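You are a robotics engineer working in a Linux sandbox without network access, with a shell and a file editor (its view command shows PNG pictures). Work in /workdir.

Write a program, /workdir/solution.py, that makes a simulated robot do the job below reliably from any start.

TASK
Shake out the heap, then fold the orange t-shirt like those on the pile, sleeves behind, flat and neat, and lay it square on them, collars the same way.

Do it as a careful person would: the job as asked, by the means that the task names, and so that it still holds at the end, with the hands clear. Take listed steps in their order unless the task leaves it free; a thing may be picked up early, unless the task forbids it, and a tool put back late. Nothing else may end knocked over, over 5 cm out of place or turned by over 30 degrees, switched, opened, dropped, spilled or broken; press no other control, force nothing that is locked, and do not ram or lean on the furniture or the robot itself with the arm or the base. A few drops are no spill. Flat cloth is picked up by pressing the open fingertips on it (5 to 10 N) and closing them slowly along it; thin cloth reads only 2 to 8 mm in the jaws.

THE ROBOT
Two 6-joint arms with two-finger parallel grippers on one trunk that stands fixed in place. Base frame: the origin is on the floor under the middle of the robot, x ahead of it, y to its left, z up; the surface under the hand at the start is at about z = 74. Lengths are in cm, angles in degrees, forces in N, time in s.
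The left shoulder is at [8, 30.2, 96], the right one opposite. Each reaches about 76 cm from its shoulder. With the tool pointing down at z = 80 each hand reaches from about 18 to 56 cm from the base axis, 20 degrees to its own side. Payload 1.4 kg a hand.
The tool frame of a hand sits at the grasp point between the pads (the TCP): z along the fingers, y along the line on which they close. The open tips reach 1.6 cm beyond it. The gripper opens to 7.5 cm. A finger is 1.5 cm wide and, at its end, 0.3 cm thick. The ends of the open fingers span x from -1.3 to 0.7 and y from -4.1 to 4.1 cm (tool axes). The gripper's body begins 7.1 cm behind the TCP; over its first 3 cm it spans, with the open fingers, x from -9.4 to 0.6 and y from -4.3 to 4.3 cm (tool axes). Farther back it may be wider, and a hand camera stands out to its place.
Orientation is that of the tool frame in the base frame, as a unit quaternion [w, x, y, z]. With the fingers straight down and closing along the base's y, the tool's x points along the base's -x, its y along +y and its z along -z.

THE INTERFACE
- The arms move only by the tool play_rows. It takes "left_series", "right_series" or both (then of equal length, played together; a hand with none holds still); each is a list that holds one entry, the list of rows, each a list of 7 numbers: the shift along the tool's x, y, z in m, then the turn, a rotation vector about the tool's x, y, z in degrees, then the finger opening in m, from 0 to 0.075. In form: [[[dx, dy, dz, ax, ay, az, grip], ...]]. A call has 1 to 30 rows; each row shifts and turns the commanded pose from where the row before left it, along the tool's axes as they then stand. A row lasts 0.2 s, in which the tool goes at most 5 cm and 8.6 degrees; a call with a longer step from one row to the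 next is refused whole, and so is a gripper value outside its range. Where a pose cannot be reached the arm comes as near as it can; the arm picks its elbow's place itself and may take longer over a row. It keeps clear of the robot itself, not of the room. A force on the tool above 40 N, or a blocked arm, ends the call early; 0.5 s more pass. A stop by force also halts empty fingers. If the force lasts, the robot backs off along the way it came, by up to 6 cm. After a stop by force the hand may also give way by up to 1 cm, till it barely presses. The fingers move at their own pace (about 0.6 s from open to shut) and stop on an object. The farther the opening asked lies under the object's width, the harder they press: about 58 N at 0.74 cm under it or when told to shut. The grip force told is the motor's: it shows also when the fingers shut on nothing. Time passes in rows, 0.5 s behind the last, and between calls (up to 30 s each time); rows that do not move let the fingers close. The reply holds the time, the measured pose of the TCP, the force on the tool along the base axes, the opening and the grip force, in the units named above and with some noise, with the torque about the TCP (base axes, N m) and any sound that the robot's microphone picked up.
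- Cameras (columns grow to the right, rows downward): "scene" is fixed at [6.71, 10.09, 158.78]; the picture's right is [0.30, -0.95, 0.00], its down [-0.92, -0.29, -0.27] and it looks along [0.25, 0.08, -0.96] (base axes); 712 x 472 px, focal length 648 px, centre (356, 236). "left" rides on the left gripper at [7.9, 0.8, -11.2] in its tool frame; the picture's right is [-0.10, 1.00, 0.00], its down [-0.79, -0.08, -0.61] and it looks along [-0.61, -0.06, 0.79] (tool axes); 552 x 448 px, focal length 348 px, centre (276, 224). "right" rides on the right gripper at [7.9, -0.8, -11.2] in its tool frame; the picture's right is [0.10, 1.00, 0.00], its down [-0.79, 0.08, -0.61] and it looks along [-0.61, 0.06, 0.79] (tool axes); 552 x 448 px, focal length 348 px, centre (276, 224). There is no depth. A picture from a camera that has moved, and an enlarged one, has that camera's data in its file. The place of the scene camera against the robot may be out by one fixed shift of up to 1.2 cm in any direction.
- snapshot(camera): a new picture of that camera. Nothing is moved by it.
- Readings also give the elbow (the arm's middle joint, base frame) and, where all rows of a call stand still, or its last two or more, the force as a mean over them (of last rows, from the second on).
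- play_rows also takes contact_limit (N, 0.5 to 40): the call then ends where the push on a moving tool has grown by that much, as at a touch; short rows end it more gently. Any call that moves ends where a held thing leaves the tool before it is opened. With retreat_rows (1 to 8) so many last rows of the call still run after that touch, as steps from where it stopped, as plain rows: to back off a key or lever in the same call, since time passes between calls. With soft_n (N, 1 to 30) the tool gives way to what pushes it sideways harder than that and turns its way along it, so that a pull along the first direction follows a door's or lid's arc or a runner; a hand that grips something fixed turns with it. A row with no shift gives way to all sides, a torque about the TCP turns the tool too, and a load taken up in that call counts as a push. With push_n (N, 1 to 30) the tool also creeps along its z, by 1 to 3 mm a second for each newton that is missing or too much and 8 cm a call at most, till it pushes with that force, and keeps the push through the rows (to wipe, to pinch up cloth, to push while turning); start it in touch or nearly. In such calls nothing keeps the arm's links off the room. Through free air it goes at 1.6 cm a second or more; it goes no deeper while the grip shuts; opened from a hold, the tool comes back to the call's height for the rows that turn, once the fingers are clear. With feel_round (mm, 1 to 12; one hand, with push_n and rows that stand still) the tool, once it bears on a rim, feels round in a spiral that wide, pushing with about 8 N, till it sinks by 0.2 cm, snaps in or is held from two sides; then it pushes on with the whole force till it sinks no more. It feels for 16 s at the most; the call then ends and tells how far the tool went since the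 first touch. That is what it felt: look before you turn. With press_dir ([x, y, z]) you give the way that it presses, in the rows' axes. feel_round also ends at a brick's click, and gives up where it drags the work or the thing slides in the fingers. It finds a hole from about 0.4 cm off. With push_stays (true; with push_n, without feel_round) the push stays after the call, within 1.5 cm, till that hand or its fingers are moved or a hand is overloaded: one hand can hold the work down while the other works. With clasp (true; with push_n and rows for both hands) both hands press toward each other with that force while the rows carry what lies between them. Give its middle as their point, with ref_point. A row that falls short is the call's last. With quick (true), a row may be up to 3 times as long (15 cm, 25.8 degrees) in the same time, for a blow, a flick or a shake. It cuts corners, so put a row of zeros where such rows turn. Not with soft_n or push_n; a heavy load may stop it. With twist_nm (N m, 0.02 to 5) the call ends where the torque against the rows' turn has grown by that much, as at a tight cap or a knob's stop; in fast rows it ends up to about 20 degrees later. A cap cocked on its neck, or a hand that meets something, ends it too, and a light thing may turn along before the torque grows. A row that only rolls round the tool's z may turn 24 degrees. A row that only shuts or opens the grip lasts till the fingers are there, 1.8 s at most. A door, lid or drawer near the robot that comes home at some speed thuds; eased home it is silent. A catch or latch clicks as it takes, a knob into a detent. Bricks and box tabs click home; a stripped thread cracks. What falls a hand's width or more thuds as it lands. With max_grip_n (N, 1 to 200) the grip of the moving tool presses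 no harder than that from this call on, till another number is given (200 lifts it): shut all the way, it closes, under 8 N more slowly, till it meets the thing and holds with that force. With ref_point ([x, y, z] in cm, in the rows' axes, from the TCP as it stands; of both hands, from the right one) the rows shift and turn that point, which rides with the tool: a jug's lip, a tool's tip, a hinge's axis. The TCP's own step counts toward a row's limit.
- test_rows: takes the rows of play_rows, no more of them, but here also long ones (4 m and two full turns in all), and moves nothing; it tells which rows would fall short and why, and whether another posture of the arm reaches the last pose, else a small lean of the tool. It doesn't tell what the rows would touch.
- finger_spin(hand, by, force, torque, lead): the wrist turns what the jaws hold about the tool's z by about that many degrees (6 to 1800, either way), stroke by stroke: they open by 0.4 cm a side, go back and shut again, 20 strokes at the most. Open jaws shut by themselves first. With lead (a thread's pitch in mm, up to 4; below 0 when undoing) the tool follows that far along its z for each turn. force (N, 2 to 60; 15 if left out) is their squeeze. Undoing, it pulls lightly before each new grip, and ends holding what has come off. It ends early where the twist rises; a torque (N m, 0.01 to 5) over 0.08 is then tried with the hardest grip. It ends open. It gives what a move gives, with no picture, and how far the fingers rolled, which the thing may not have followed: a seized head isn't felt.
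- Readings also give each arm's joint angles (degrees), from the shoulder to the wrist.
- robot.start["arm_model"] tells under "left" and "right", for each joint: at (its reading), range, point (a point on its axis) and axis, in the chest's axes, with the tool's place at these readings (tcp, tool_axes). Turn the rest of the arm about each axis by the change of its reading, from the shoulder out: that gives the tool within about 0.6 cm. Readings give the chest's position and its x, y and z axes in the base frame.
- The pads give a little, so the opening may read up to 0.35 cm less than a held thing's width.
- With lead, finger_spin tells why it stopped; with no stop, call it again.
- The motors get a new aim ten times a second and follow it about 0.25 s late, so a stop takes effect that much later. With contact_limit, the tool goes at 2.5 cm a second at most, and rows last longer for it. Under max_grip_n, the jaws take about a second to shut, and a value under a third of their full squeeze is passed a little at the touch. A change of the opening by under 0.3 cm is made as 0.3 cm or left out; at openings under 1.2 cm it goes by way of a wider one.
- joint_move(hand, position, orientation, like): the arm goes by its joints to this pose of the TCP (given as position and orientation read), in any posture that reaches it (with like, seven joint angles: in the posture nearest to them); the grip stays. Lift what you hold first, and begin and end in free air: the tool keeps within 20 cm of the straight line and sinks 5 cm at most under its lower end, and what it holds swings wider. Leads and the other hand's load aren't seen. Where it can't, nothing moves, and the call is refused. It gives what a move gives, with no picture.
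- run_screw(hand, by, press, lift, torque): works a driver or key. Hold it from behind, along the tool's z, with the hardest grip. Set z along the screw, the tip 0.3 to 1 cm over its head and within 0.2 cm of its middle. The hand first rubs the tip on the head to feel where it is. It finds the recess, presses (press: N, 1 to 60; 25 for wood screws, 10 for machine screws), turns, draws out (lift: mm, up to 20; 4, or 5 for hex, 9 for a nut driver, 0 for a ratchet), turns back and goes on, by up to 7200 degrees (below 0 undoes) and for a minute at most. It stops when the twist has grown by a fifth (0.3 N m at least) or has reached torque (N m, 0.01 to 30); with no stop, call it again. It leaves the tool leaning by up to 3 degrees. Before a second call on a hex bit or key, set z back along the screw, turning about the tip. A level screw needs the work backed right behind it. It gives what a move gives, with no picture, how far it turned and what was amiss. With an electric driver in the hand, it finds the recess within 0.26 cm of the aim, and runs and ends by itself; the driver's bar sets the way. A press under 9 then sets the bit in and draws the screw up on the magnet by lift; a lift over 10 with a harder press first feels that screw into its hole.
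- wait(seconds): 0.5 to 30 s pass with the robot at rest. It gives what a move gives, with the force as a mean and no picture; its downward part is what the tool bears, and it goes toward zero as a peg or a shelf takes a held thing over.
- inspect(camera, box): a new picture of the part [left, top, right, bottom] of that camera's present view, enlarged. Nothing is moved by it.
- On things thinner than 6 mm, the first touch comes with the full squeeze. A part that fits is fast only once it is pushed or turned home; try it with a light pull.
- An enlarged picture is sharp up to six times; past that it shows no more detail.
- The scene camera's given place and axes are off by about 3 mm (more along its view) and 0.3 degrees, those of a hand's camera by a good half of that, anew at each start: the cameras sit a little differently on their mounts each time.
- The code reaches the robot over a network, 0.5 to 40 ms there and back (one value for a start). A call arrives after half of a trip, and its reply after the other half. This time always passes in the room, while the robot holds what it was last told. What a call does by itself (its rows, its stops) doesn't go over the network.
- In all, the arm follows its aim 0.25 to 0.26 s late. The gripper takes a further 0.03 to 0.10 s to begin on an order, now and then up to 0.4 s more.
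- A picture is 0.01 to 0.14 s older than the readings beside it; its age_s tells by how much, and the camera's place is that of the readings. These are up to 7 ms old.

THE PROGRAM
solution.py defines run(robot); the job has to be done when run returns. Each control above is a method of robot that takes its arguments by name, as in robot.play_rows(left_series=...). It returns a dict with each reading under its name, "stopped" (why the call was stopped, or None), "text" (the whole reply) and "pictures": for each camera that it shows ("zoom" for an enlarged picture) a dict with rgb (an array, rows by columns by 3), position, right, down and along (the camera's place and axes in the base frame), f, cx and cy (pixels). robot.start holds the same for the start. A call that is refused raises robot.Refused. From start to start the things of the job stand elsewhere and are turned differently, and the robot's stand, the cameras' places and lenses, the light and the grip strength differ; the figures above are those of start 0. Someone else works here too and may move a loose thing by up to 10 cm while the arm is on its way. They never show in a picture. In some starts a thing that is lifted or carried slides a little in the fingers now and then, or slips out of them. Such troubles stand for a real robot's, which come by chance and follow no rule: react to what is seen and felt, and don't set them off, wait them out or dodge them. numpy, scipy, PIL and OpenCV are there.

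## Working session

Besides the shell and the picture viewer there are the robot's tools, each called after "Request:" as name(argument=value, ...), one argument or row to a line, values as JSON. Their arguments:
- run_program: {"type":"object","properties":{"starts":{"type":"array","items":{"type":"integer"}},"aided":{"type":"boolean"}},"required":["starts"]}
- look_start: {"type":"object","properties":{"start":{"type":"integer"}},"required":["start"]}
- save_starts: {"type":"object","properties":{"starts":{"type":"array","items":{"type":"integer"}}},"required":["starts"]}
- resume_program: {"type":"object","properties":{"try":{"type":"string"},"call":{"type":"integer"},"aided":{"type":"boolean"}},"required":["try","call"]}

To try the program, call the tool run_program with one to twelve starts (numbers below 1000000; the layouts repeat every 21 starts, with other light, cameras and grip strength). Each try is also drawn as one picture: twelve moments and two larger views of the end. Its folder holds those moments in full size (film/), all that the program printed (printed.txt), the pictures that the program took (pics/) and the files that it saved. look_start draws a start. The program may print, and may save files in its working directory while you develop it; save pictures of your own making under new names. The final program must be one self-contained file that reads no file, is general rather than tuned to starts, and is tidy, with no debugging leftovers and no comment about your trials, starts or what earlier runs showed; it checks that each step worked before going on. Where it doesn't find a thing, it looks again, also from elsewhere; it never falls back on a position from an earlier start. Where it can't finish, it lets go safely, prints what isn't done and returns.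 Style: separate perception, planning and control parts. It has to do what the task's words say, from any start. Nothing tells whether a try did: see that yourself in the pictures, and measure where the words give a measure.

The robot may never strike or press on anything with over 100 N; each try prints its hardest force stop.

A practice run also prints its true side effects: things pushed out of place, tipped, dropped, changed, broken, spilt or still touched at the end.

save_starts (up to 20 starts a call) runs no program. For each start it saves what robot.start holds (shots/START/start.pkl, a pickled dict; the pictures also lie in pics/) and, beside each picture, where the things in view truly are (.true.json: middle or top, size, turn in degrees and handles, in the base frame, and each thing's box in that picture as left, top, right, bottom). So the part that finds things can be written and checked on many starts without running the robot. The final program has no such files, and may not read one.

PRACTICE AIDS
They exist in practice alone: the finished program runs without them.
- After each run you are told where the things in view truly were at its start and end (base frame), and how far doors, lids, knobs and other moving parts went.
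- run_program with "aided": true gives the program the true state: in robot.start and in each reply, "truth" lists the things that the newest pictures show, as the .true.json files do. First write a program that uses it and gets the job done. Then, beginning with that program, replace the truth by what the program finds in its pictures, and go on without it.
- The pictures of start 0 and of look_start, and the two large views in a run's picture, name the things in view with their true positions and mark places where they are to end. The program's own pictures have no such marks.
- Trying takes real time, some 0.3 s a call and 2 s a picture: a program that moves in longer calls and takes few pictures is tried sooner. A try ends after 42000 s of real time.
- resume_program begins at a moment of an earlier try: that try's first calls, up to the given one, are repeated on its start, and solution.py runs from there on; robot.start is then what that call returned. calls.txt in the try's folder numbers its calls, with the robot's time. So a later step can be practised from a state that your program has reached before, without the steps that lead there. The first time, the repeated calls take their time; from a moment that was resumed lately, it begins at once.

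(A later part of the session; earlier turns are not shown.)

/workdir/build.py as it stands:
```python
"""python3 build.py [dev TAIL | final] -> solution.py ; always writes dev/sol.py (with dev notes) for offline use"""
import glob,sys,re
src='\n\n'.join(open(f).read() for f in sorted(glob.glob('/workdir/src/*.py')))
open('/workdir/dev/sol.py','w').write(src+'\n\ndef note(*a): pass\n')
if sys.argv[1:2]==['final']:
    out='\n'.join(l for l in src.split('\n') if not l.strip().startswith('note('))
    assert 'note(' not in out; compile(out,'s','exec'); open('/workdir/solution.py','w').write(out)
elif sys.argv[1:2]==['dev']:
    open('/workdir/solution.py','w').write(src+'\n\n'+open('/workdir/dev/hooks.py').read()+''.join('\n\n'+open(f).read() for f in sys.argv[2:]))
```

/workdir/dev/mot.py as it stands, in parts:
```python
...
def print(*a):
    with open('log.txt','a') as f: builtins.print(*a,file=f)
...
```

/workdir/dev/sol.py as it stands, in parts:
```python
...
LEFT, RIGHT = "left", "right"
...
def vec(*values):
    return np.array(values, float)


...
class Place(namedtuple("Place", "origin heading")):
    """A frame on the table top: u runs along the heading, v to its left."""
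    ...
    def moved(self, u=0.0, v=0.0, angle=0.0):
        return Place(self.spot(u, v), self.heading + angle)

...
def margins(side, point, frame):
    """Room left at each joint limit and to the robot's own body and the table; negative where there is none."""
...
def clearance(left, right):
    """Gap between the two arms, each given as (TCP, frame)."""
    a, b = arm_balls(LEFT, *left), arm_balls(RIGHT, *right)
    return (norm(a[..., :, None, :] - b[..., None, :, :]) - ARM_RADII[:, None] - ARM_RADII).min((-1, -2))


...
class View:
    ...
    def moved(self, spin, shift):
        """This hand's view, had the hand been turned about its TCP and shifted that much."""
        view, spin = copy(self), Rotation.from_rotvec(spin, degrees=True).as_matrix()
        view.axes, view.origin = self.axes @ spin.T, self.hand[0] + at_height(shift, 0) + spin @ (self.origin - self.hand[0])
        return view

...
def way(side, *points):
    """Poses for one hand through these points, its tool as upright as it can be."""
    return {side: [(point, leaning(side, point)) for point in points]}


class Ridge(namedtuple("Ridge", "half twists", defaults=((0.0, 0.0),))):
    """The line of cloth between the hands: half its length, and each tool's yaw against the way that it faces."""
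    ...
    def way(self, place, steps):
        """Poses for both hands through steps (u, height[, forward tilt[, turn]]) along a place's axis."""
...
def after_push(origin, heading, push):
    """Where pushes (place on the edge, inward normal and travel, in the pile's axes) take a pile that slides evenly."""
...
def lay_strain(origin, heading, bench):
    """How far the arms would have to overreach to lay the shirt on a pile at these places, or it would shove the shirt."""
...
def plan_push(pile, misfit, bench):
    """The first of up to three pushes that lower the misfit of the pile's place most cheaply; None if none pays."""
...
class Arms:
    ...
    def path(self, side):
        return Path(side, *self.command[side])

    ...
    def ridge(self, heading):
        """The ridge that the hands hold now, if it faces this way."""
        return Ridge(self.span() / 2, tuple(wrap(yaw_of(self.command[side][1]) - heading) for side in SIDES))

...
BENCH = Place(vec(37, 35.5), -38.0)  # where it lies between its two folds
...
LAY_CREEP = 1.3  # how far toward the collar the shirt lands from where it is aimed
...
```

```bash
cd /workdir; cat src/c_perception.py src/c_shirt.py
```

```text
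# ------------------------------------------------------------------ perception

CELL = 0.25
GRID = np.stack(np.meshgrid(np.arange(0, 105, CELL), np.arange(-100, 70, CELL), indexing="ij"), -1)
WORK_AREA = np.stack(np.mgrid[27:80, -55:48], -1).astype(float)
USUAL_WOOD = vec(0.26, 0.42)
ORANGE_WEIGHTS = [(30.0, 58.5, -3.0), (-15.0, 24.0, 39.5), (-0.7, -9.1, 0.6)]  # at dark, middling and bright green values
FINGER_OUTLINE = np.array([[0.9, -0.2, 2.1], [0.9, 0.7, 2.1], [-1.4, -0.2, 2.1], [-1.4, 0.7, 2.1],
                           [0.9, -0.2, -7.5], [0.9, 3.0, -7.5], [0.9, 2.9, -4.0], [-3.0, 2.9, -4.0]])
PALM_OUTLINE = np.array([[x, y, z] for x in (-6.0, 1.2) for y in (-5.3, 5.3) for z in (-6.9, -10.0)])


def blur(image, sigma):
    return cv2.GaussianBlur(image.astype(np.float32), (0, 0), sigma)


def ramp(value, low, high):
    return np.clip((value - low) / (high - low), 0, 1)


def disc(radius):
    size = 2 * int(round(radius / CELL)) + 1
    return cv2.getStructuringElement(cv2.MORPH_ELLIPSE, (size, size))


def glare(rays):
    """How much a ray's slant toward the light behind the table may wash colours out (0 to 1)."""
    return ramp(rays[..., 0] / np.maximum(-rays[..., 2], 1e-6), 0.3, 0.75)


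class View:
    """One picture with its camera, and for each pixel how much it looks like cloth, wood or neither."""

    def __init__(self, picture, hand=None, wood_colour=None):
        self.origin = vec(*picture["position"])
        self.axes = np.array([picture["right"], picture["down"], picture["along"]], float)
        self.focal, self.centre = picture["f"], vec(picture["cx"], picture["cy"]) - 0.5
        self.hand = hand
        self.rgb = blur(np.asarray(picture["rgb"]), 0.9)
        self.free = np.ones(self.rgb.shape[:2], np.float32)
        if hand is not None:
            self._hide_gripper(*hand)
        red, green, blue = np.moveaxis(np.log(self.rgb + 14), -1, 0)
        self.shade, self.tint = green, np.stack([red - green, green - blue], -1)
        self.wood_colour = self._find_wood_colour() if wood_colour is None else wood_colour
        self._classify(USUAL_WOOD if self.wood_colour is None else self.wood_colour)

    def _hide_gripper(self, point, frame, gap):
        fingers = [(FINGER_OUTLINE + vec(0, gap / 2, 0)) * vec(1, sign, 1) for sign in (1, -1)]
        for outline in fingers + [PALM_OUTLINE]:
            pixels = np.clip(self.project(in_tool(point, frame, outline)), -2e4, 2e4)
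            cv2.fillConvexPoly(self.free, cv2.convexHull(pixels.astype(np.int32)), 0)

    def _find_wood_colour(self):
        """The table's tint under this camera's cast: the least red of the warm colours in the work area."""
        points = at_height(WORK_AREA, TABLE)
        rgb, tint = self.sample(self.rgb, points), self.sample(self.tint, points)
        tint = tint[(self.sample(self.free, points) > 0.9) & (self.steepness(points) > 0.6) & (rgb[..., 0] < 235)
                    & (rgb[..., 1] > 50) & (tint[..., 0] > 0.11) & (tint[..., 1] > 0.22)]
        if len(tint) < 200:
            return None
        return np.median(tint[tint[:, 0] < np.percentile(tint[:, 0], 20) + 0.1], 0)

    def _classify(self, wood_colour):
        """In the shade cloth is redder than wood; in bright light, where the red burns out, it is the yellower of the two."""
        red, green = self.rgb[..., 0], self.rgb[..., 1]
        reddish, yellowish = np.moveaxis(self.tint - wood_colour.astype(np.float32), -1, 0)
        self.burnt = ramp(red, 225, 248)
        warm = ramp(np.minimum(reddish + 0.3 * self.burnt + 0.14, yellowish + 0.24), -0.03, 0.03)
        legible = self.free * ramp(red, 25, 45) * ramp(green, 240, 195)
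        by_red, by_yellow, bias = (np.float32(np.interp(green, (40, 140, 200), weights)) for weights in ORANGE_WEIGHTS)
        orange = by_red * reddish + by_yellow * yellowish + bias + 8 * float((wood_colour - USUAL_WOOD).sum())
        bright = ramp(green, 135, 175)
        usual = np.median(np.append(orange[(orange > 2) & (legible * warm > 0.5) & (bright < 0.5)], np.full(2000, 5)))
        orange = ramp(orange - (1 - bright) * np.clip(0.5 * usual - 3, -0.6, 2) - (1 + 6 * bright) * self._grain(legible * warm), -1.5, 1.5)
        self.cloth, self.wood, self.grey = legible * warm * orange, legible * warm * (1 - orange), legible * (1 - warm)

    def _grain(self, warm):
        """For each pixel whether stripes run along the table's length round it: above 0 on wood, below 0 on smooth cloth."""
        points, cell = at_height(GRID[::2, ::2], TABLE), 2 * CELL
        weight = (self.sample(warm, points) > 0.3) * (self.steepness(points) > 0.45)
        blue = self.sample(np.log(blur(self.rgb[..., 2], 1.0) + 14), points)

        def mean(values, radius):
            return blur(values * weight, radius / cell) / (blur(weight, radius / cell) + 1e-4)

        across, along = np.square(np.gradient(mean(blue, 0.5) - mean(blue, 1.3)))
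        grain = np.maximum(mean((across - along) / np.maximum(across + along, 0.012 ** 2) - 0.35, 2.5), -0.35)
        corners = np.float32([[0, 0], [1, 0], [1, 1], [0, 1]]) * 40 + (160, 120)
        local = (points[corners[:, 1].astype(int), corners[:, 0].astype(int)] - self.origin) @ self.axes.T
        mapping = cv2.getPerspectiveTransform(np.float32(corners), np.float32(self.centre + self.focal * local[:, :2] / local[:, 2:]))
        return cv2.warpPerspective(np.float32(grain), mapping, self.free.shape[::-1])

    def burnt_box(self):
        """The part of the picture in which the work area is overexposed, if there is much of it."""
        points = at_height(WORK_AREA, TABLE)
        burnt = (self.sample(self.free * (self.rgb[..., 1] > 190) * self.burnt, points) > 0.5) & (self.steepness(points) > 0.65)
        if burnt.sum() < 250:
            return None
        low, high = np.percentile(self.project(points[burnt]), [1, 99], axis=0)
        size = vec(*self.free.shape[::-1])
        half = np.maximum((high - low) / 2 + 10, size / 6)
        return [int(edge) for edge in np.clip([(low + high) / 2 - half, (low + high) / 2 + half], 0, size).ravel()]

    def moved(self, spin, shift):
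        """This hand's view, had the hand been turned about its TCP and shifted that much."""
        view, spin = copy(self), Rotation.from_rotvec(spin, degrees=True).as_matrix()
        view.axes, view.origin = self.axes @ spin.T, self.hand[0] + at_height(shift, 0) + spin @ (self.origin - self.hand[0])
        return view

    def project(self, points):
        local = (points - self.origin) @ self.axes.T
        return self.centre + self.focal * local[..., :2] / np.maximum(local[..., 2:], 0.1)

    def sample(self, image, points):
        """The image's values at a 2-D array of points; 0 outside the picture."""
        pixels = self.project(points).astype(np.float32)
        return cv2.remap(image.astype(np.float32, copy=False), pixels, None, cv2.INTER_LINEAR)

    def through(self, points, height):
        """Where the rays to these points cross another height."""
        rays = points - self.origin
        return self.origin + rays * ((height - self.origin[2]) / rays[..., 2:])

    def steepness(self, points):
        return -unit(points - self.origin)[..., 2]

    def evidence(self, points):
        """Cloth, wood and grey at a 2-D array of points, each weighted by how far this view can be trusted there."""
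        trust = ramp(self.steepness(points), 0.5, 0.75) * (1.0 if self.hand is None else 0.4)
        pale = trust * (1 - 0.8 * glare(points - self.origin))
        return np.array([trust * self.sample(self.cloth, points), pale * self.sample(self.wood, points),
                         pale * self.sample(self.grey, points)])

    def off_pile(self, points, pile, size, low, high):
        """How far the rays to these points pass by a block on the pile's place."""
        return np.min([pile.outside(self.through(points, height), size) for height in np.linspace(low, high, 3)], 0)


def hand_error(view, references, centre, reach):
    """The turn and the shift of a hand that make its view of the cloth's edges round a spot agree with other views."""
    cell = 0.3 + reach / 100
    steps = np.arange(-reach, reach, cell)
    points = at_height(centre + np.stack(np.meshgrid(steps, steps, indexing="ij"), -1), TABLE + 0.4)
    cloth, wood, _ = sum(reference.evidence(points) for reference in references)
    target, known = (cloth - wood) / (cloth + wood + 0.01), ramp(cloth + wood, 0.1, 0.3) * ramp(view.steepness(points), 0.4, 0.55)
    colours = np.dstack([view.cloth, view.wood])

    def misfit(p, softness):
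        cloth, wood = np.moveaxis(view.moved(p[:3], p[3:]).sample(colours, points), -1, 0)
        return np.append(blur(known * (cloth - wood - target * (cloth + wood)), softness / cell)[::2, ::2], p * (0.5, 0.5, 0.5, 1.1, 1.1))

    def slopes(p, softness):
        return np.stack([misfit(p + step, softness) - misfit(p - step, softness) for step in 0.15 * np.eye(5)], 1) / 0.3

    p = np.zeros(5)
    for softness in (1.8, 0.7):
        for _ in range(4):
            errors, slope = misfit(p, softness), slopes(p, softness)
            weights = np.append(1 / np.hypot(1, errors[:-5] / 0.4), np.ones(5))
            p = p - np.linalg.solve(slope.T * weights @ slope, slope.T * weights @ errors)
    return p[:3], p[3:]


def pile_misfit(samples, pile, softness):
    """How badly a pile at this place explains the sampled colours."""
    total = 0.0
    for view, points, cloth, wood, grey in samples:
        shirts = ramp(view.off_pile(points, pile, FOLDED_SIZE + 0.2, BOARD_TOP + 0.7, PILE_TOP - 0.6), softness, -softness)
        rim = ramp(view.off_pile(points, pile, BOARD_SIZE, TABLE, BOARD_TOP), softness, -softness) * (1 - shirts)
        total += shirts @ (wood - cloth) + rim @ (wood - 0.5 * grey)
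    return total


def cloth_vote(views, points):
    """From 1 where the views agree on cloth to -1 where they agree on wood; 0 where neither is seen."""
    cloth, wood, _ = sum(view.evidence(points) for view in views)
    return (cloth - wood) / (cloth + wood + 0.05)


def unseen(views, spots):
    """Which of these spots on the table show neither cloth nor wood."""
    return sum(view.evidence(at_height(spots, TABLE + 1)[None])[:2, 0].sum(0) for view in views) < 0.15


def pile_candidates(views, guess):
    """The best rough place for a rectangle of the pile's size: near the guess, or else anywhere, with the best one across it."""
    points = at_height(GRID[::4, ::4], PILE_TOP - 1)
    score = cloth_vote(views, points).astype(np.float32)
    near = norm(points[..., :2] - guess.origin) < 16 if guess else True
    offsets = np.stack(np.mgrid[-30:31, -30:31], -1)
    found = []
    for heading in guess.heading + np.arange(-36, 37, 6) if guess else range(-90, 90, 6):
        gap = Place(vec(0, 0), heading).outside(offsets, FOLDED_SIZE)
        match = near * cv2.filter2D(score, -1, (gap < -0.5) - 0.4 * ((gap > 1) & (gap < 5)), borderType=cv2.BORDER_CONSTANT)
        found.append((match.max(), Place(points.reshape(-1, 3)[match.argmax(), :2], heading)))
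    best = max(found, key=lambda item: item[0])[1]
    across = [item for item in found if abs(wrap(2 * (item[1].heading - best.heading))) > 130]
    return [best, guess or max(across, key=lambda item: item[0])[1]]


def fit_pile(views, pile):
    """Refine the pile's place."""
    for reach, softness, stride in ((8, 2.0, 4), (4.5, 0.5, 2)):
        points = at_height(GRID[::stride, ::stride], PILE_TOP - 2)
        points = points[np.abs(pile.outside(points, FOLDED_SIZE + 2)) < reach][None]
        samples = []
        for view in views:
            colours = view.evidence(points)[:, 0]
            seen = colours.sum(0) > 0.02
            samples.append((view, points[0, seen], *colours[:, seen]))
        simplex = softness * np.vstack([np.zeros(3), np.diag([1.0, 1.0, 3.0])])
        fit = minimize(lambda p: pile_misfit(samples, pile.moved(*p), softness) + 0.02 * p @ p, np.zeros(3),
                       method="Nelder-Mead", options={"initial_simplex": simplex, "xatol": 0.05, "fatol": 0.5})
        pile = pile.moved(*fit.x)
    return pile


def overhang(views, pile):
    """The area of cloth that shows beside the pile."""
    points = at_height(GRID[::2, ::2], TABLE + 1)
    points = points[pile.outside(points, FOLDED_SIZE) < 12][None]
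    cloth, wood, _ = sum(view.evidence(points) * (view.off_pile(points, pile, FOLDED_SIZE, TABLE, PILE_TOP + 3) > 2.5) for view in views)
    return (cloth > 2 * wood + 0.15).sum() * (2 * CELL) ** 2


def lettering(views, pile):
    """How much the tint varies where the pile's print would be."""
    points = at_height([[pile.spot(u, v) for v in np.arange(-7, 7, 0.3)] for u in np.arange(-11, -4, 0.3)], PILE_TOP)
    spreads, weights = [], []
    for view in views:
        seen = view.sample(view.cloth + view.wood, points) > 0.5
        spreads.append(np.abs(np.diff(view.sample(view.tint[..., 0], points)[::3], axis=0))[seen[:-3:3] & seen[3::3]].sum())
        weights.append(seen.sum() / 3)
    return sum(spreads) / (sum(weights) + 1)


def find_pile(views, guess, search):
    """The pile's place, heading toward its collars, and how much of its rim was seen to fit (0 to 1)."""
    points = GRID[::2, ::2]
    fits = []
    for start in pile_candidates(views, guess) if search else [guess]:
        pile = fit_pile(views, start)
        rim = at_height(points[np.abs(pile.outside(points, FOLDED_SIZE) + 2.5) < 1], PILE_TOP)
        round_it = at_height(points[np.abs(pile.outside(points, BOARD_SIZE) - 3) < 1], TABLE)
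        fits.append(((cloth_vote(views, rim[None]) > 0).mean() * (cloth_vote(views, round_it[None]) < -0.2).mean() ** 0.5, pile))
    quality, pile = max(fits, key=lambda fit: fit[0])
    if guess is None:
        note("lettering", 100 * lettering(views, pile), 100 * lettering(views, pile.moved(angle=180)))
        pile = pile.moved(angle=180 * (lettering(views, pile.moved(angle=180)) > 1.5 * lettering(views, pile)))
    return Place(pile.origin, wrap(pile.heading)), quality
HALO = 0.3  # how far an outline lies outside the cloth's true edge


def near_edge(views):
    """How far ahead the table begins in front of the robot."""
    points = at_height(np.stack(np.mgrid[8:32:0.5, -8:44:2], -1), TABLE)
    cloth, wood, grey = sum(view.evidence(points) for view in views)
    return np.median(points[np.cumsum(cloth + wood - grey, 0).argmin(0), 0, 0])


def find_dot(views, near, height):
    """The middle of the pale disc that is printed on the shirt's chest, from the first view that shows it near this spot."""
    offsets = np.stack(np.mgrid[-32:33, -32:33], -1) * 0.5
    points, radius = at_height(near + offsets, height), norm(offsets[22:-22, 22:-22])
    core, ring = (np.float32(part / part.sum()) for part in (radius < 2.4, (radius > 3.5) & (radius < 4.8)))
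    for view in views:
        blue, cloth, free = (view.sample(image, points) for image in (np.log(view.rgb[..., 2] + 14), view.cloth, view.free))
        inside, round_it = (cv2.filter2D(blue * free, -1, part) / (cv2.filter2D(free, -1, part) + 1e-3) for part in (core, ring))
        score = ((inside - round_it) * (cv2.filter2D(cloth, -1, ring) > 0.4) * (cv2.filter2D(free, -1, core) > 0.6)
                 * (view.steepness(points) > 0.45) * (norm(offsets) < 11))
        note("dot", score.max(), points.reshape(-1, 3)[score.argmax()])
        if score.max() > 0.55 and cv2.filter2D(free, -1, ring).flat[score.argmax()] > 0.75:
            return points[score > 0.85 * score.max()].mean(0)[:2]
    return None


def knit_heading(view, near, height):
    """The way in which the knit's ribs, and so the shirt's length, run round a place; None if they don't show."""
    offsets = np.stack(np.mgrid[-60:61, -60:61], -1) * 0.2
    points = at_height(near.origin + offsets, height)
    weight = (cv2.erode(view.sample(view.cloth, points), np.ones((5, 5))) > 0.6) * ramp(norm(offsets), 12, 6)
    shade = view.sample(view.shade, points)
    spectrum = np.abs(np.fft.fft2(np.clip(shade - blur(shade, 4), -0.04, 0.04) * weight, (1024, 1024)))
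    headings = near.heading + np.arange(-25, 25.1, 0.5)
    waves = towards(headings + 90)[..., None] / np.arange(1.1, 1.45, 0.02) * 0.2 * 1024
    strength = spectrum[tuple(waves.round().astype(int))].max(1)
    note("knit", headings[strength.argmax()], strength.max() / (np.median(strength) + 1e-9))
    return headings[strength.argmax()] if strength.max() > 4 * np.median(strength) else None


def straight_line(along, across):
    """Offset and slant of the line that most of these points follow, and how far they stray from it."""
    fit = least_squares(lambda p: across - p[0] - p[1] * along, (np.median(across), 0.0), loss="cauchy", f_scale=0.5)
    return fit.x[0], np.degrees(np.arctan(fit.x[1])), np.percentile(np.abs(fit.fun), 85)


class Outline:
    """The patch that the loose shirt covers, seen from above at some height."""

    def __init__(self, views, pile, height=TABLE + 0.6):
        points, self.views = at_height(GRID, height), views
        cloth, wood, grey = sum(view.evidence(points) * (view.off_pile(points, pile, FOLDED_SIZE + 2.5, BOARD_TOP, PILE_TOP) > 0)
                                for view in views)
        mask = np.uint8((cloth + wood > 0.15) & (blur(cloth - wood - 0.3 * grey, 0.3 / CELL) > 0))
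        mask = cv2.morphologyEx(cv2.morphologyEx(mask, cv2.MORPH_OPEN, disc(0.75)), cv2.MORPH_CLOSE, disc(0.75))
        labels, count = ndimage.label(mask)
        sizes = np.bincount(labels[(GRID[..., 0] > 16) & (GRID[..., 0] < 75)], minlength=count + 1)[1:]
        if not count or sizes.max() * CELL ** 2 < 40:
            raise Trouble("the shirt is not in sight")
        mask = ndimage.binary_fill_holes(labels == sizes.argmax() + 1)
        rim = tuple(max(cv2.findContours(np.uint8(mask), cv2.RETR_EXTERNAL, cv2.CHAIN_APPROX_NONE)[0], key=len)[:, 0].T[::-1])
        self.spots, self.rim = GRID[mask], GRID[rim]
        self.by_table = cv2.dilate(np.uint8((wood > 0.15) & ~mask), disc(1.5))[rim] > 0

    def inward(self, spot, radius=6.0):
        """The direction in which the cloth lies from a spot on its rim."""
        return unit(self.spots[norm(self.spots - spot) < radius].mean(0) - spot)

    def tip(self, direction, near=None):
        """The point of the cloth that juts out farthest in a direction; with near, within a hand's breadth of that."""
        rim = self.rim if near is None else self.rim[norm(self.rim - near) < 7]
        if not len(rim):
            raise Trouble("a corner of the shirt is not where it was put")
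        reach = rim @ direction
        front = rim[reach > reach.max() - 0.4]
        return front[norm(front - np.median(front, 0)).argmin()]

    def hem(self):
        """The two ends, left one first, of a straight edge of the hem's length that faces the robot, or None."""
        front = self.rim[self.rim[:, 0] < self.rim[:, 0].min() + 24]
        best, least = None, 0.75
        for slant in range(-30, 31, 5):
            place = Place(vec(0, 0), slant)
            u, v = place.local(front).T
            near = u < u.min() + 9
            left, right = (front[near][(SIGN[side] * 0.8 * v - u)[near].argmax()] for side in SIDES)
            place, width = Place((left + right) / 2, bearing(left - right) - 90), norm(left - right)
            u, v = place.local(self.spots).T
            edge = np.array([u[np.abs(v - part * width) < 1].min(initial=9) for part in np.linspace(-0.45, 0.45, 15)])
            body = np.mean([np.ptp(v[np.abs(u - depth) < 0.5]) if (np.abs(u - depth) < 0.5).any() else 0 for depth in (5, 10)])
            misfit = max(abs(width - 44) / 7, np.abs(edge).max() / 4.5, abs(body - width) / 8, abs(place.heading) / 25)
            if misfit < least:
                best, least = (left, right), misfit
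        note("hem", best, least)
        return best

    def ends(self, place, lines):
        """Where the cloth begins and ends along a place's axis, on lines at these distances to its left."""
        u, v = place.local(self.spots).T
        strips = [u[np.abs(v - line) < 0.5] for line in lines]
        if not all(len(strip) for strip in strips):
            raise Trouble("the shirt does not lie where it was put")
        return np.array([(strip.min() + HALO, strip.max() - HALO) for strip in strips]).T

    def sides(self, place, lines):
        """The cloth's right and left edges on lines across a place's axis."""
        return self.ends(place.moved(angle=90), -np.asarray(lines))

    def body(self, place):
        """For a shirt spread out from this place: its frame at the middle of the hem, and its width if it lies flat."""
        lines = np.arange(5.0, 33)
        for _ in range(2):
            right, left = self.sides(place, lines)
            offset, slant, _ = straight_line(lines, (left + right) / 2)
            place = place.moved(0, offset, slant)
        hem = self.ends(place, np.linspace(-18, 18, 13))[0]
        right, left = self.sides(place, lines)
        width = np.median((left - right)[-9:])
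        note("body", place, width, np.percentile(left - right, 15), np.round(hem, 1), np.round(right[::3], 1), np.round(left[::3], 1))
        flat = -2.6 < width - HEM_WIDTH < 2 and np.percentile(left - right, 15) > HEM_WIDTH - 5 and np.ptp(np.sort(hem)[2:-2]) < 4.5
        return place.moved(np.median(hem), np.median((left + right)[-9:]) / 2), width if flat else None

    def top_half(self, place):
        """For a shirt folded across: its frame, from the fold toward the collar, its length, and its right and left edges."""
        lines = np.linspace(-18, 18, 19)
        offset, slant, stray = straight_line(lines, self.ends(place, lines)[0])
        place = place.moved(offset, 0, -slant)
        right, left = np.median(self.sides(place, np.arange(2.0, 6)), 1)
        far = self.ends(place, lines)[1]
        note("top", place, stray, right, left, np.round(far, 1))
        return place, far[3:-3].max(), right, left
```

```bash
cd /workdir; python3 build.py; cat > tmp/laymap3.py <<'EOF'
import sys; sys.path.insert(0,'/workdir/dev')
from off import *
from multiprocessing import Pool
L={0:(47,-39.5,-17),1:(46,-34,11),2:(50,-36,-5),3:(50,-30,17),4:(47.5,-36,-14),5:(46,-32,13),6:(51,-35,-8),7:(41,-32,2),8:(43,-33,5),9:(49,-35,-19),10:(59,-26,20),11:(44,-33.5,-8),13:(43,-32,11),14:(43,-34,9),15:(49,-33,-9),16:(50,-31,20),17:(44,-36,-4),18:(40,-37,13),19:(46,-32,24),20:(48,-35,-10)}
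top=BENCH.moved(-2)
C=[(-10,126.5),(-7,126),(-7,123),(-4,126),(-4,123),(-1,126),(-1,123)]
def one(k):
    P=Place(vec(*L[k][:2]),L[k][2]-1.8); out=f'{k:2d}'; mis=lambda o,h:lay_strain(o,h,top)
    for n in range(5):
        p=plan_push(P,mis,top)
        if p is None: break
        P=Place(*after_push(P.origin,P.heading,p))
    out+=f' -> {P.origin} {P.heading:.0f} m{mis(*P):.1f} '
    aim=P.moved(13.5-18.2-LAY_CREEP); ridge=Ridge(14.2,(-110.,-75.)); place=aim.moved(angle=90)
    for c in C:
        W=ridge.way(place,[(6,126),c])
        out+=' | %3.0f %3.0f g%.0f'%(min(9,margins(LEFT,*W[LEFT][1]).min()),np.degrees(np.arccos(-W[LEFT][1][1][2,2])),clearance(W[LEFT][1],W[RIGHT][1]))
    return out
if __name__=='__main__': print(C); print('\n'.join(Pool(2).map(one,L)))
EOF
python3 tmp/laymap3.py
```

```text
[(-10, 126.5), (-7, 126), (-7, 123), (-4, 126), (-4, 123), (-1, 126), (-1, 123)]
 0 -> [ 52.5 -30.2] -42 m2.3  |  -8  70 g13 |  -8  93 g3 |  -5  93 g3 |  -4  93 g4 |   0  93 g5 |   0  93 g4 |   4  90 g4
 1 -> [ 47.2 -20.8] -20 m0.9  |   4  70 g7 |   5  70 g7 |   4  65 g8 |   5  67 g9 |   2  61 g9 |   3  65 g12 |   5  61 g11
 2 -> [ 54.1 -24.7] -33 m1.2  |  -2  70 g13 |   1  70 g14 |   5  70 g11 |   2  70 g15 |   3  67 g12 |   3  70 g14 |   4  67 g15
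 3 -> [ 49.8 -16.7] -14 m3.0  |   5  70 g10 |   3  67 g9 |   3  65 g7 |   2  65 g11 |   3  61 g9 |   4  65 g11 |   2  59 g9
 4 -> [ 52.5 -26.4] -39 m0.0  |  -2  70 g13 |  -5  90 g4 |  -1  90 g3 |  -0  90 g4 |   2  90 g4 |   4  90 g5 |   3  87 g5
 5 -> [ 46.8 -18.7] -18 m1.3  |   2  70 g6 |   2  67 g7 |   5  65 g7 |   2  64 g11 |   5  61 g9 |   5  65 g11 |   3  57 g11
 6 -> [ 55.  -24.9] -33 m1.7  |  -3  70 g12 |  -1  70 g14 |   3  70 g13 |   1  70 g14 |   5  70 g14 |   2  70 g16 |   2  67 g16
 7 -> [ 43.  -17.3] -16 m0.7  |   2  67 g6 |   4  65 g8 |   6  61 g6 |   3  63 g11 |   4  57 g7 |   5  61 g12 |   2  54 g10
 8 -> [ 45.1 -21.1] -23 m0.1  |   3  70 g7 |   3  67 g9 |   6  65 g6 |   2  65 g10 |   4  61 g9 |   5  65 g12 |   3  57 g11
 9 -> [ 53.1 -27.8] -39 m1.3  |  -5  70 g12 |  -9  93 g3 |   1  70 g13 |  -3  93 g4 |  -1  90 g4 |   2  93 g4 |   4  90 g4
10 -> [ 57.  -11.8] -6 m15.3  |   1  70 g13 |   3  70 g13 |   2  65 g11 |   3  67 g14 |   6  65 g12 |   2  65 g16 |   4  61 g13
11 -> [ 47.3 -24.5] -30 m0.0  |   4  70 g10 |   4  70 g11 |   3  65 g8 |   3  67 g12 |   4  64 g11 |   5  67 g14 |   4  62 g12
13 -> [ 43.6 -17.7] -14 m0.1  |   2  70 g5 |   2  65 g8 |   4  61 g6 |   2  63 g10 |   2  57 g8 |   4  61 g12 |   6  57 g10
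14 -> [ 44.7 -20.8] -22 m0.1  |   2  70 g7 |   3  67 g9 |   5  65 g6 |   2  64 g10 |   5  61 g8 |   5  65 g11 |   3  57 g10
15 -> [ 53.1 -23. ] -34 m1.7  |   2  70 g12 |   2  70 g14 |   5  67 g13 |   3  70 g14 |   2  65 g14 |   4  70 g16 |   3  65 g17
16 -> [ 49.4 -16.5] -13 m2.5  |   5  70 g10 |   3  67 g9 |   4  65 g7 |   3  65 g11 |   4  61 g10 |   5  65 g11 |   2  57 g11
17 -> [ 47.9 -24.6] -32 m0.0  |   4  70 g10 |   4  70 g11 |   3  65 g9 |   2  67 g13 |   3  64 g12 |   4  67 g15 |   4  62 g12
18 -> [ 39.9 -17. ] -10 m4.1  |   3  67 g6 |   3  65 g6 |   5  61 g5 |   5  63 g9 |   3  57 g7 |   2  58 g10 |   4  54 g8
19 -> [ 44.6 -16.3] -12 m1.1  |   2  70 g5 |   3  65 g7 |   4  61 g7 |   3  63 g11 |   3  57 g8 |   4  61 g12 |   6  57 g10
20 -> [ 52.3 -25.1] -35 m0.7  |  -0  70 g11 |   3  70 g14 |   3  67 g12 |   4  70 g15 |   4  67 g14 |   2  70 g14 |   5  67 g15
```

```bash
cd /workdir; cat tmp/variants.py; cat dev/t_j.py; for r in 045 046 047 048 049 050 051; do grep -h -i "variant\|LOCAL" runs/${r}_*/log.txt | cut -c1-260; echo; done
```

```text
[dict(line={'left':0.7,'right':26.5}, lay=[(-10,126.5),(6,108),(27.5,104.5,0,-12),(14,106,0,-3),(-11.3,86,20),(-14.3,82.2,30)]),
 dict(open=7.5, slow=10, press=(6,7), line={'left':0.7,'right':26.0}, lay=[(-10,126.5),(6,108),(27.5,104.5,0,-12),(14,106,0,-3),(-11.3,86,20),(-14.3,82.2,30)]),
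 dict(open=5.5, slow=8, press=(1,4), line={'left':0.7,'right':25.5}, lay=[(-10,126.5),(6,108),(27.5,104.5,0,-12),(14,106,0,-3),(-11.3,86,20),(-14.3,82.2,30)]),
]
def _hover(self, poses):
    self.travel({side: (point + 8 * UP, frame) for side, (point, frame) in poses.items()}, V['open'] / 100,
                {side: (point + 2 * UP, frame) for side, (point, frame) in poses.items()})
def _press(self, poses):
    paths = []
    for side, (point, frame) in poses.items():
        point = point - at_height(0.4 * towards(heading_of(side, point)), 0)
        path = self.path(side).line(point + 1.8 * UP, frame, rows=1, fit=False).line(point, frame, rows=2, fit=False)
        paths.append(path.line(*braced(side, point, frame, -V['press'][SIDES.index(side)] * UP), rows=3, fit=False).stay(1))
    P = sample_paths(paths, 4.6, 8)
    for side in P:
        p, f, g = P[side][-1]
        for k, grip in enumerate(list(np.linspace(g, 0.015, V['slow'] + 1)[1:]) + [0, 0, 0]):
            P[side].append((p + (0.16 * (k % 2 == 0) + V['rise'] * k / (V['slow'] + 2)) * UP, f, grip))
    self.play(P)
def go(robot):
    global V
    todo = eval(open('/workdir/tmp/variants.py').read()); k = ticket(100)
    V = dict(open=6.5, press=(3, 7), slow=8, rise=0.3, taut=3.5, lay=SIDE_LAY, line=dict(SIDE_LINE), src='042_start87', flung=False); V.update(todo[k]); log('VARIANT', k, todo[k])
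    job = make_job(robot, V['src']); SIDE_LINE.update(V['line']); job.pile_moved = False
    if V['flung']:
        place = Place(vec(0, MIDDLE), 0.0).moved(max(24, job.edge + 1) - 1.5)
        outline = job.survey(place.moved(26), (52, 54)); body, width = outline.body(place)
        dot = find_dot(outline.views, body.spot(44), TABLE + 0.4); note('spread', body, width, body.local(dot))
        job.fold_across(body.moved(body.local(dot)[0] - DOT_TO_FOLD), width, outline.views)
    top, _, _ = job.locate_top(); tr(job, top, tag='bench'); job.locate_pile(job.pile)
    job.move_pile(lambda origin, heading: lay_strain(origin, heading, top), top)
    top, longer, views = job.locate_top()
    Arms.hover, Arms.press_and_close = _hover, _press
    ridge = job.take_side_line(top, views); tr(job, top, tag='lifted')
    aim = job.pile.moved(np.mean([*SIDE_LINE.values()]) - (FOLDED_SIZE[0] + longer) / 2); place = aim.moved(angle=90)
    job.arms.carry(ridge.way(place, [(6, 128)]), speed=3.5)
    job.on_pile, job.top_dot = True, DOT_ON_PILE + (longer / 2, 0)
    job.arms.carry(ridge.wider(V['taut']).way(place, [(V['lay'][0][0] - 0.5, 128)]), speed=2.5, rest=3); tr(job, job.pile, tag='hang')
    W = ridge.wider(V['taut']).way(place, V['lay'])
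    for a, b in zip([0] + V.get('snap', []), V.get('snap', []) + [99]):
        job.arms.carry({s: W[s][a:b] for s in W}, speed=V.get('speed', 2.5))
        if b < 99: tr(job, job.pile, tag=f'leg{b}')
    note('laid', job.lay_error())
    job.arms.let_go(); job.park(); tr(job, None, tag='free')
    job.check_packet()
VARIANT 1 {'open': 6.5, 'press': (3, 7), 'lay': [(-2.5, 126.5), (20, 107.5, 0, -12), (15, 104, 0, -8), (-11.3, 86, 20), (-14.3, 82.2, 30)]}
   LOCAL bench own [[29.7, 21.0], [26.8, -20.1], [25.2, -20.0], [23.0, 29.5], [36.1, -0.2]] box [[24.6, -27.1], [24.1, 30.9], [2.0, 23.3], [0.9, -22.8]] 0.5 77.1
   LOCAL lifted own [[22.7, -13.0], [26.6, -9.3], [19.0, -12.5], [15.8, -0.8], [31.0, -9.4]] box [[28.0, -12.7], [33.3, -8.1], [1.0, -2.1], [0.2, -12.3]] 0.1 123.6
   LOCAL hang own [[2.7, -8.4], [8.6, -5.2], [2.3, -4.3], [8.2, 3.6], [13.5, -5.7]] box [[14.3, -6.6], [13.2, 2.0], [-11.3, 8.0], [-16.9, -4.3]] 0.12 128.2
   LOCAL free own [[6.4, -0.9], [7.7, -6.4], [5.1, 0.1], [8.1, 3.3], [17.7, -1.9]] box [[13.1, -17.6], [14.9, 15.0], [-16.9, 9.5], [-17.8, -12.9]] 0.31 84.8

VARIANT 2 {'open': 6.5, 'press': (3, 7), 'slow': 8}
   LOCAL bench own [[29.7, 21.0], [26.8, -20.1], [25.2, -20.0], [23.0, 29.5], [36.1, -0.2]] box [[24.6, -27.1], [24.1, 30.9], [2.0, 23.3], [0.9, -22.8]] 0.5 77.1
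   LOCAL lifted own [[28.7, -7.3], [27.1, -8.1], [20.4, -11.4], [17.7, -0.2], [31.4, -8.9]] box [[32.3, -8.7], [33.5, -7.2], [3.3, -1.7], [0.3, -12.5]] 0.09 123.2
   LOCAL hang own [[13.5, -1.8], [11.0, -3.4], [4.3, -5.4], [7.4, 4.9], [14.5, -5.5]] box [[16.2, -5.4], [13.5, 3.1], [-15.6, 1.4], [-15.0, -5.9]] 0.09 128.0
   LOCAL free own [[15.1, 10.3], [13.1, -8.8], [5.0, -0.1], [7.6, 4.7], [18.2, -1.4]] box [[14.1, -16.5], [15.2, 16.3], [-15.1, 12.9], [-17.3, -13.3]] 0.32 82.6

VARIANT 0 {'lay': [(-10, 126.5), (6, 108), (25, 104.5), (14, 106), (-11.3, 86, 20), (-14.3, 82.2, 30)], 'snap': [2, 3, 4]}
   LOCAL bench own [[29.7, 21.0], [26.8, -20.1], [25.2, -20.0], [23.0, 29.5], [36.1, -0.2]] box [[24.6, -27.1], [24.1, 30.9], [2.0, 23.3], [0.9, -22.8]] 0.5 77.1
   LOCAL lifted own [[27.9, -6.4], [27.7, -9.1], [19.5, -11.1], [18.3, 0.5], [31.8, -8.7]] box [[32.9, -8.0], [33.2, -7.0], [2.5, -0.4], [0.4, -11.8]] 0.1 123.0
   LOCAL hang own [[9.5, -11.4], [10.7, -13.6], [3.5, -12.3], [10.6, -4.1], [13.9, -15.4]] box [[16.3, -14.7], [12.4, -4.1], [-15.6, -6.3], [-14.7, -13.3]] 0.09 128.8
   LOCAL leg2 own [[11.8, -3.7], [11.1, 2.2], [3.0, 0.1], [10.9, -4.0], [15.7, 1.4]] box [[12.4, -5.7], [17.8, 3.2], [-18.2, 7.1], [-13.5, -0.6]] 0.14 109.5
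   LOCAL leg3 own [[12.7, 8.6], [10.1, 21.4], [2.6, 19.2], [9.4, -3.5], [16.7, 22.8]] box [[9.4, -3.5], [18.5, 24.3], [-17.6, 25.8], [-13.0, 3.1]] 0.26 105.6
   LOCAL leg4 own [[12.1, 10.0], [10.1, 12.0], [2.3, 8.4], [9.6, -2.6], [16.6, 13.3]] box [[9.6, -2.6], [17.2, 18.2], [-18.4, 14.9], [-13.0, 2.5]] 0.18 106.6
   LOCAL free own [[12.5, 3.6], [10.8, -6.1], [4.9, 0.4], [9.6, -2.6], [18.1, -1.7]] box [[13.8, -16.6], [15.1, 14.7], [-16.1, 11.0], [-16.4, -13.9]] 0.31 83.1

VARIANT 1 {'open': 7.5, 'slow': 10, 'line': {'left': 2.5, 'right': 26.5}, 'lay': [(-10, 126.5), (6, 108), (28, 100), (14, 103), (-11.3, 86, 20), (-14.3, 82.2, 30)]}
   LOCAL bench own [[29.7, 21.0], [26.8, -20.1], [25.2, -20.0], [23.0, 29.5], [36.1, -0.2]] box [[24.6, -27.1], [24.1, 30.9], [2.0, 23.3], [0.9, -22.8]] 0.5 77.1
   LOCAL lifted own [[28.3, -8.3], [25.9, -6.0], [23.0, -9.5], [18.3, -0.8], [33.0, -4.5]] box [[34.0, -5.3], [34.1, -2.1], [0.4, -2.4], [1.3, -13.3]] 0.1 122.1
   LOCAL hang own [[14.7, -10.5], [11.1, -8.8], [6.1, -12.2], [7.1, -3.2], [17.5, -9.0]] box [[18.8, -9.7], [18.7, -6.2], [-16.4, -8.6], [-17.4, -11.5]] 0.09 128.8
   LOCAL free own [[13.6, 3.2], [11.4, -8.5], [6.9, -0.0], [5.8, -2.3], [18.3, 0.6]] box [[16.3, -13.8], [14.8, 14.7], [-16.6, 9.9], [-16.5, -12.6]] 0.3 83.3

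VARIANT 0 {'line': {'left': 0.7, 'right': 26.5}, 'lay': [(-10, 126.5), (6, 108), (27.5, 104.5, 0, -12), (14, 106, 0, -3), (-11.3, 86, 20), (-14.3, 82.2, 30)]}
   LOCAL bench own [[29.7, 21.0], [26.8, -20.1], [25.2, -20.0], [23.0, 29.5], [36.1, -0.2]] box [[24.6, -27.1], [24.1, 30.9], [2.0, 23.3], [0.9, -22.8]] 0.5 77.1
   LOCAL lifted own [[28.3, -7.8], [23.3, -5.9], [21.0, -11.5], [20.1, -0.6], [33.0, -4.2]] box [[34.6, -4.6], [34.0, -2.6], [0.6, -3.8], [0.3, -13.7]] 0.1 121.5
   LOCAL hang own [[15.4, -10.2], [8.5, -8.1], [4.9, -13.9], [9.6, -4.9], [19.0, -7.9]] box [[19.7, -8.5], [20.8, -6.5], [-17.8, -8.6], [-15.7, -14.2]] 0.1 128.3
   LOCAL free own [[11.4, 4.8], [12.3, -6.8], [4.0, 2.5], [6.3, -3.0], [18.6, 0.4]] box [[16.6, -12.8], [14.7, 14.8], [-16.2, 12.5], [-16.4, -13.2]] 0.3 82.9

VARIANT 1 {'open': 7.5, 'slow': 10, 'press': (6, 7), 'line': {'left': 0.7, 'right': 26.0}, 'lay': [(-10, 126.5), (6, 108), (27.5, 104.5, 0, -12), (14, 106, 0, -3), (-11.3, 86, 20), (-14.3, 82.2, 30)]}
   LOCAL bench own [[29.7, 21.0], [26.8, -20.1], [25.2, -20.0], [23.0, 29.5], [36.1, -0.2]] box [[24.6, -27.1], [24.1, 30.9], [2.0, 23.3], [0.9, -22.8]] 0.5 77.1
   LOCAL lifted own [[28.9, -7.2], [24.8, -5.9], [22.5, -10.8], [18.9, 0.2], [33.1, -5.2]] box [[34.3, -6.1], [34.0, -2.3], [0.4, -5.6], [1.1, -13.1]] 0.1 122.2
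   LOCAL hang own [[14.9, -10.1], [9.8, -8.8], [5.6, -13.9], [8.1, -2.5], [16.6, -11.6]] box [[17.8, -12.2], [14.6, -4.9], [-17.9, -9.3], [-15.8, -13.3]] 0.1 128.6
   LOCAL free own [[9.9, 6.7], [9.4, -5.9], [4.8, 1.6], [5.7, -1.0], [18.3, 0.1]] box [[16.6, -11.9], [13.7, 16.3], [-17.8, 11.4], [-16.3, -13.6]] 0.31 83.0

VARIANT 2 {'open': 5.5, 'slow': 8, 'press': (1, 4), 'line': {'left': 0.7, 'right': 25.5}, 'lay': [(-10, 126.5), (6, 108), (27.5, 104.5, 0, -12), (14, 106, 0, -3), (-11.3, 86, 20), (-14.3, 82.2, 30)]}
   LOCAL bench own [[29.7, 21.0], [26.8, -20.1], [25.2, -20.0], [23.0, 29.5], [36.1, -0.2]] box [[24.6, -27.1], [24.1, 30.9], [2.0, 23.3], [0.9, -22.8]] 0.5 77.1
   LOCAL lifted own [[23.6, -9.8], [27.1, -9.1], [18.6, -12.7], [15.8, -1.8], [31.6, -8.9]] box [[32.2, -9.2], [32.2, -6.6], [-0.4, -1.2], [0.6, -14.0]] 0.1 123.4
   LOCAL hang own [[0.5, -16.9], [8.3, -14.3], [3.0, -13.2], [10.7, -5.0], [12.9, -15.8]] box [[13.2, -17.1], [9.5, -3.6], [-17.0, -6.4], [-16.7, -11.2]] 0.11 128.2
   LOCAL free own [[-2.1, -1.0], [8.9, -5.8], [5.6, 1.3], [5.5, -0.0], [18.0, -2.0]] box [[12.9, -16.9], [14.9, 15.0], [-16.4, 12.9], [-17.7, -12.9]] 0.31 83.6
```

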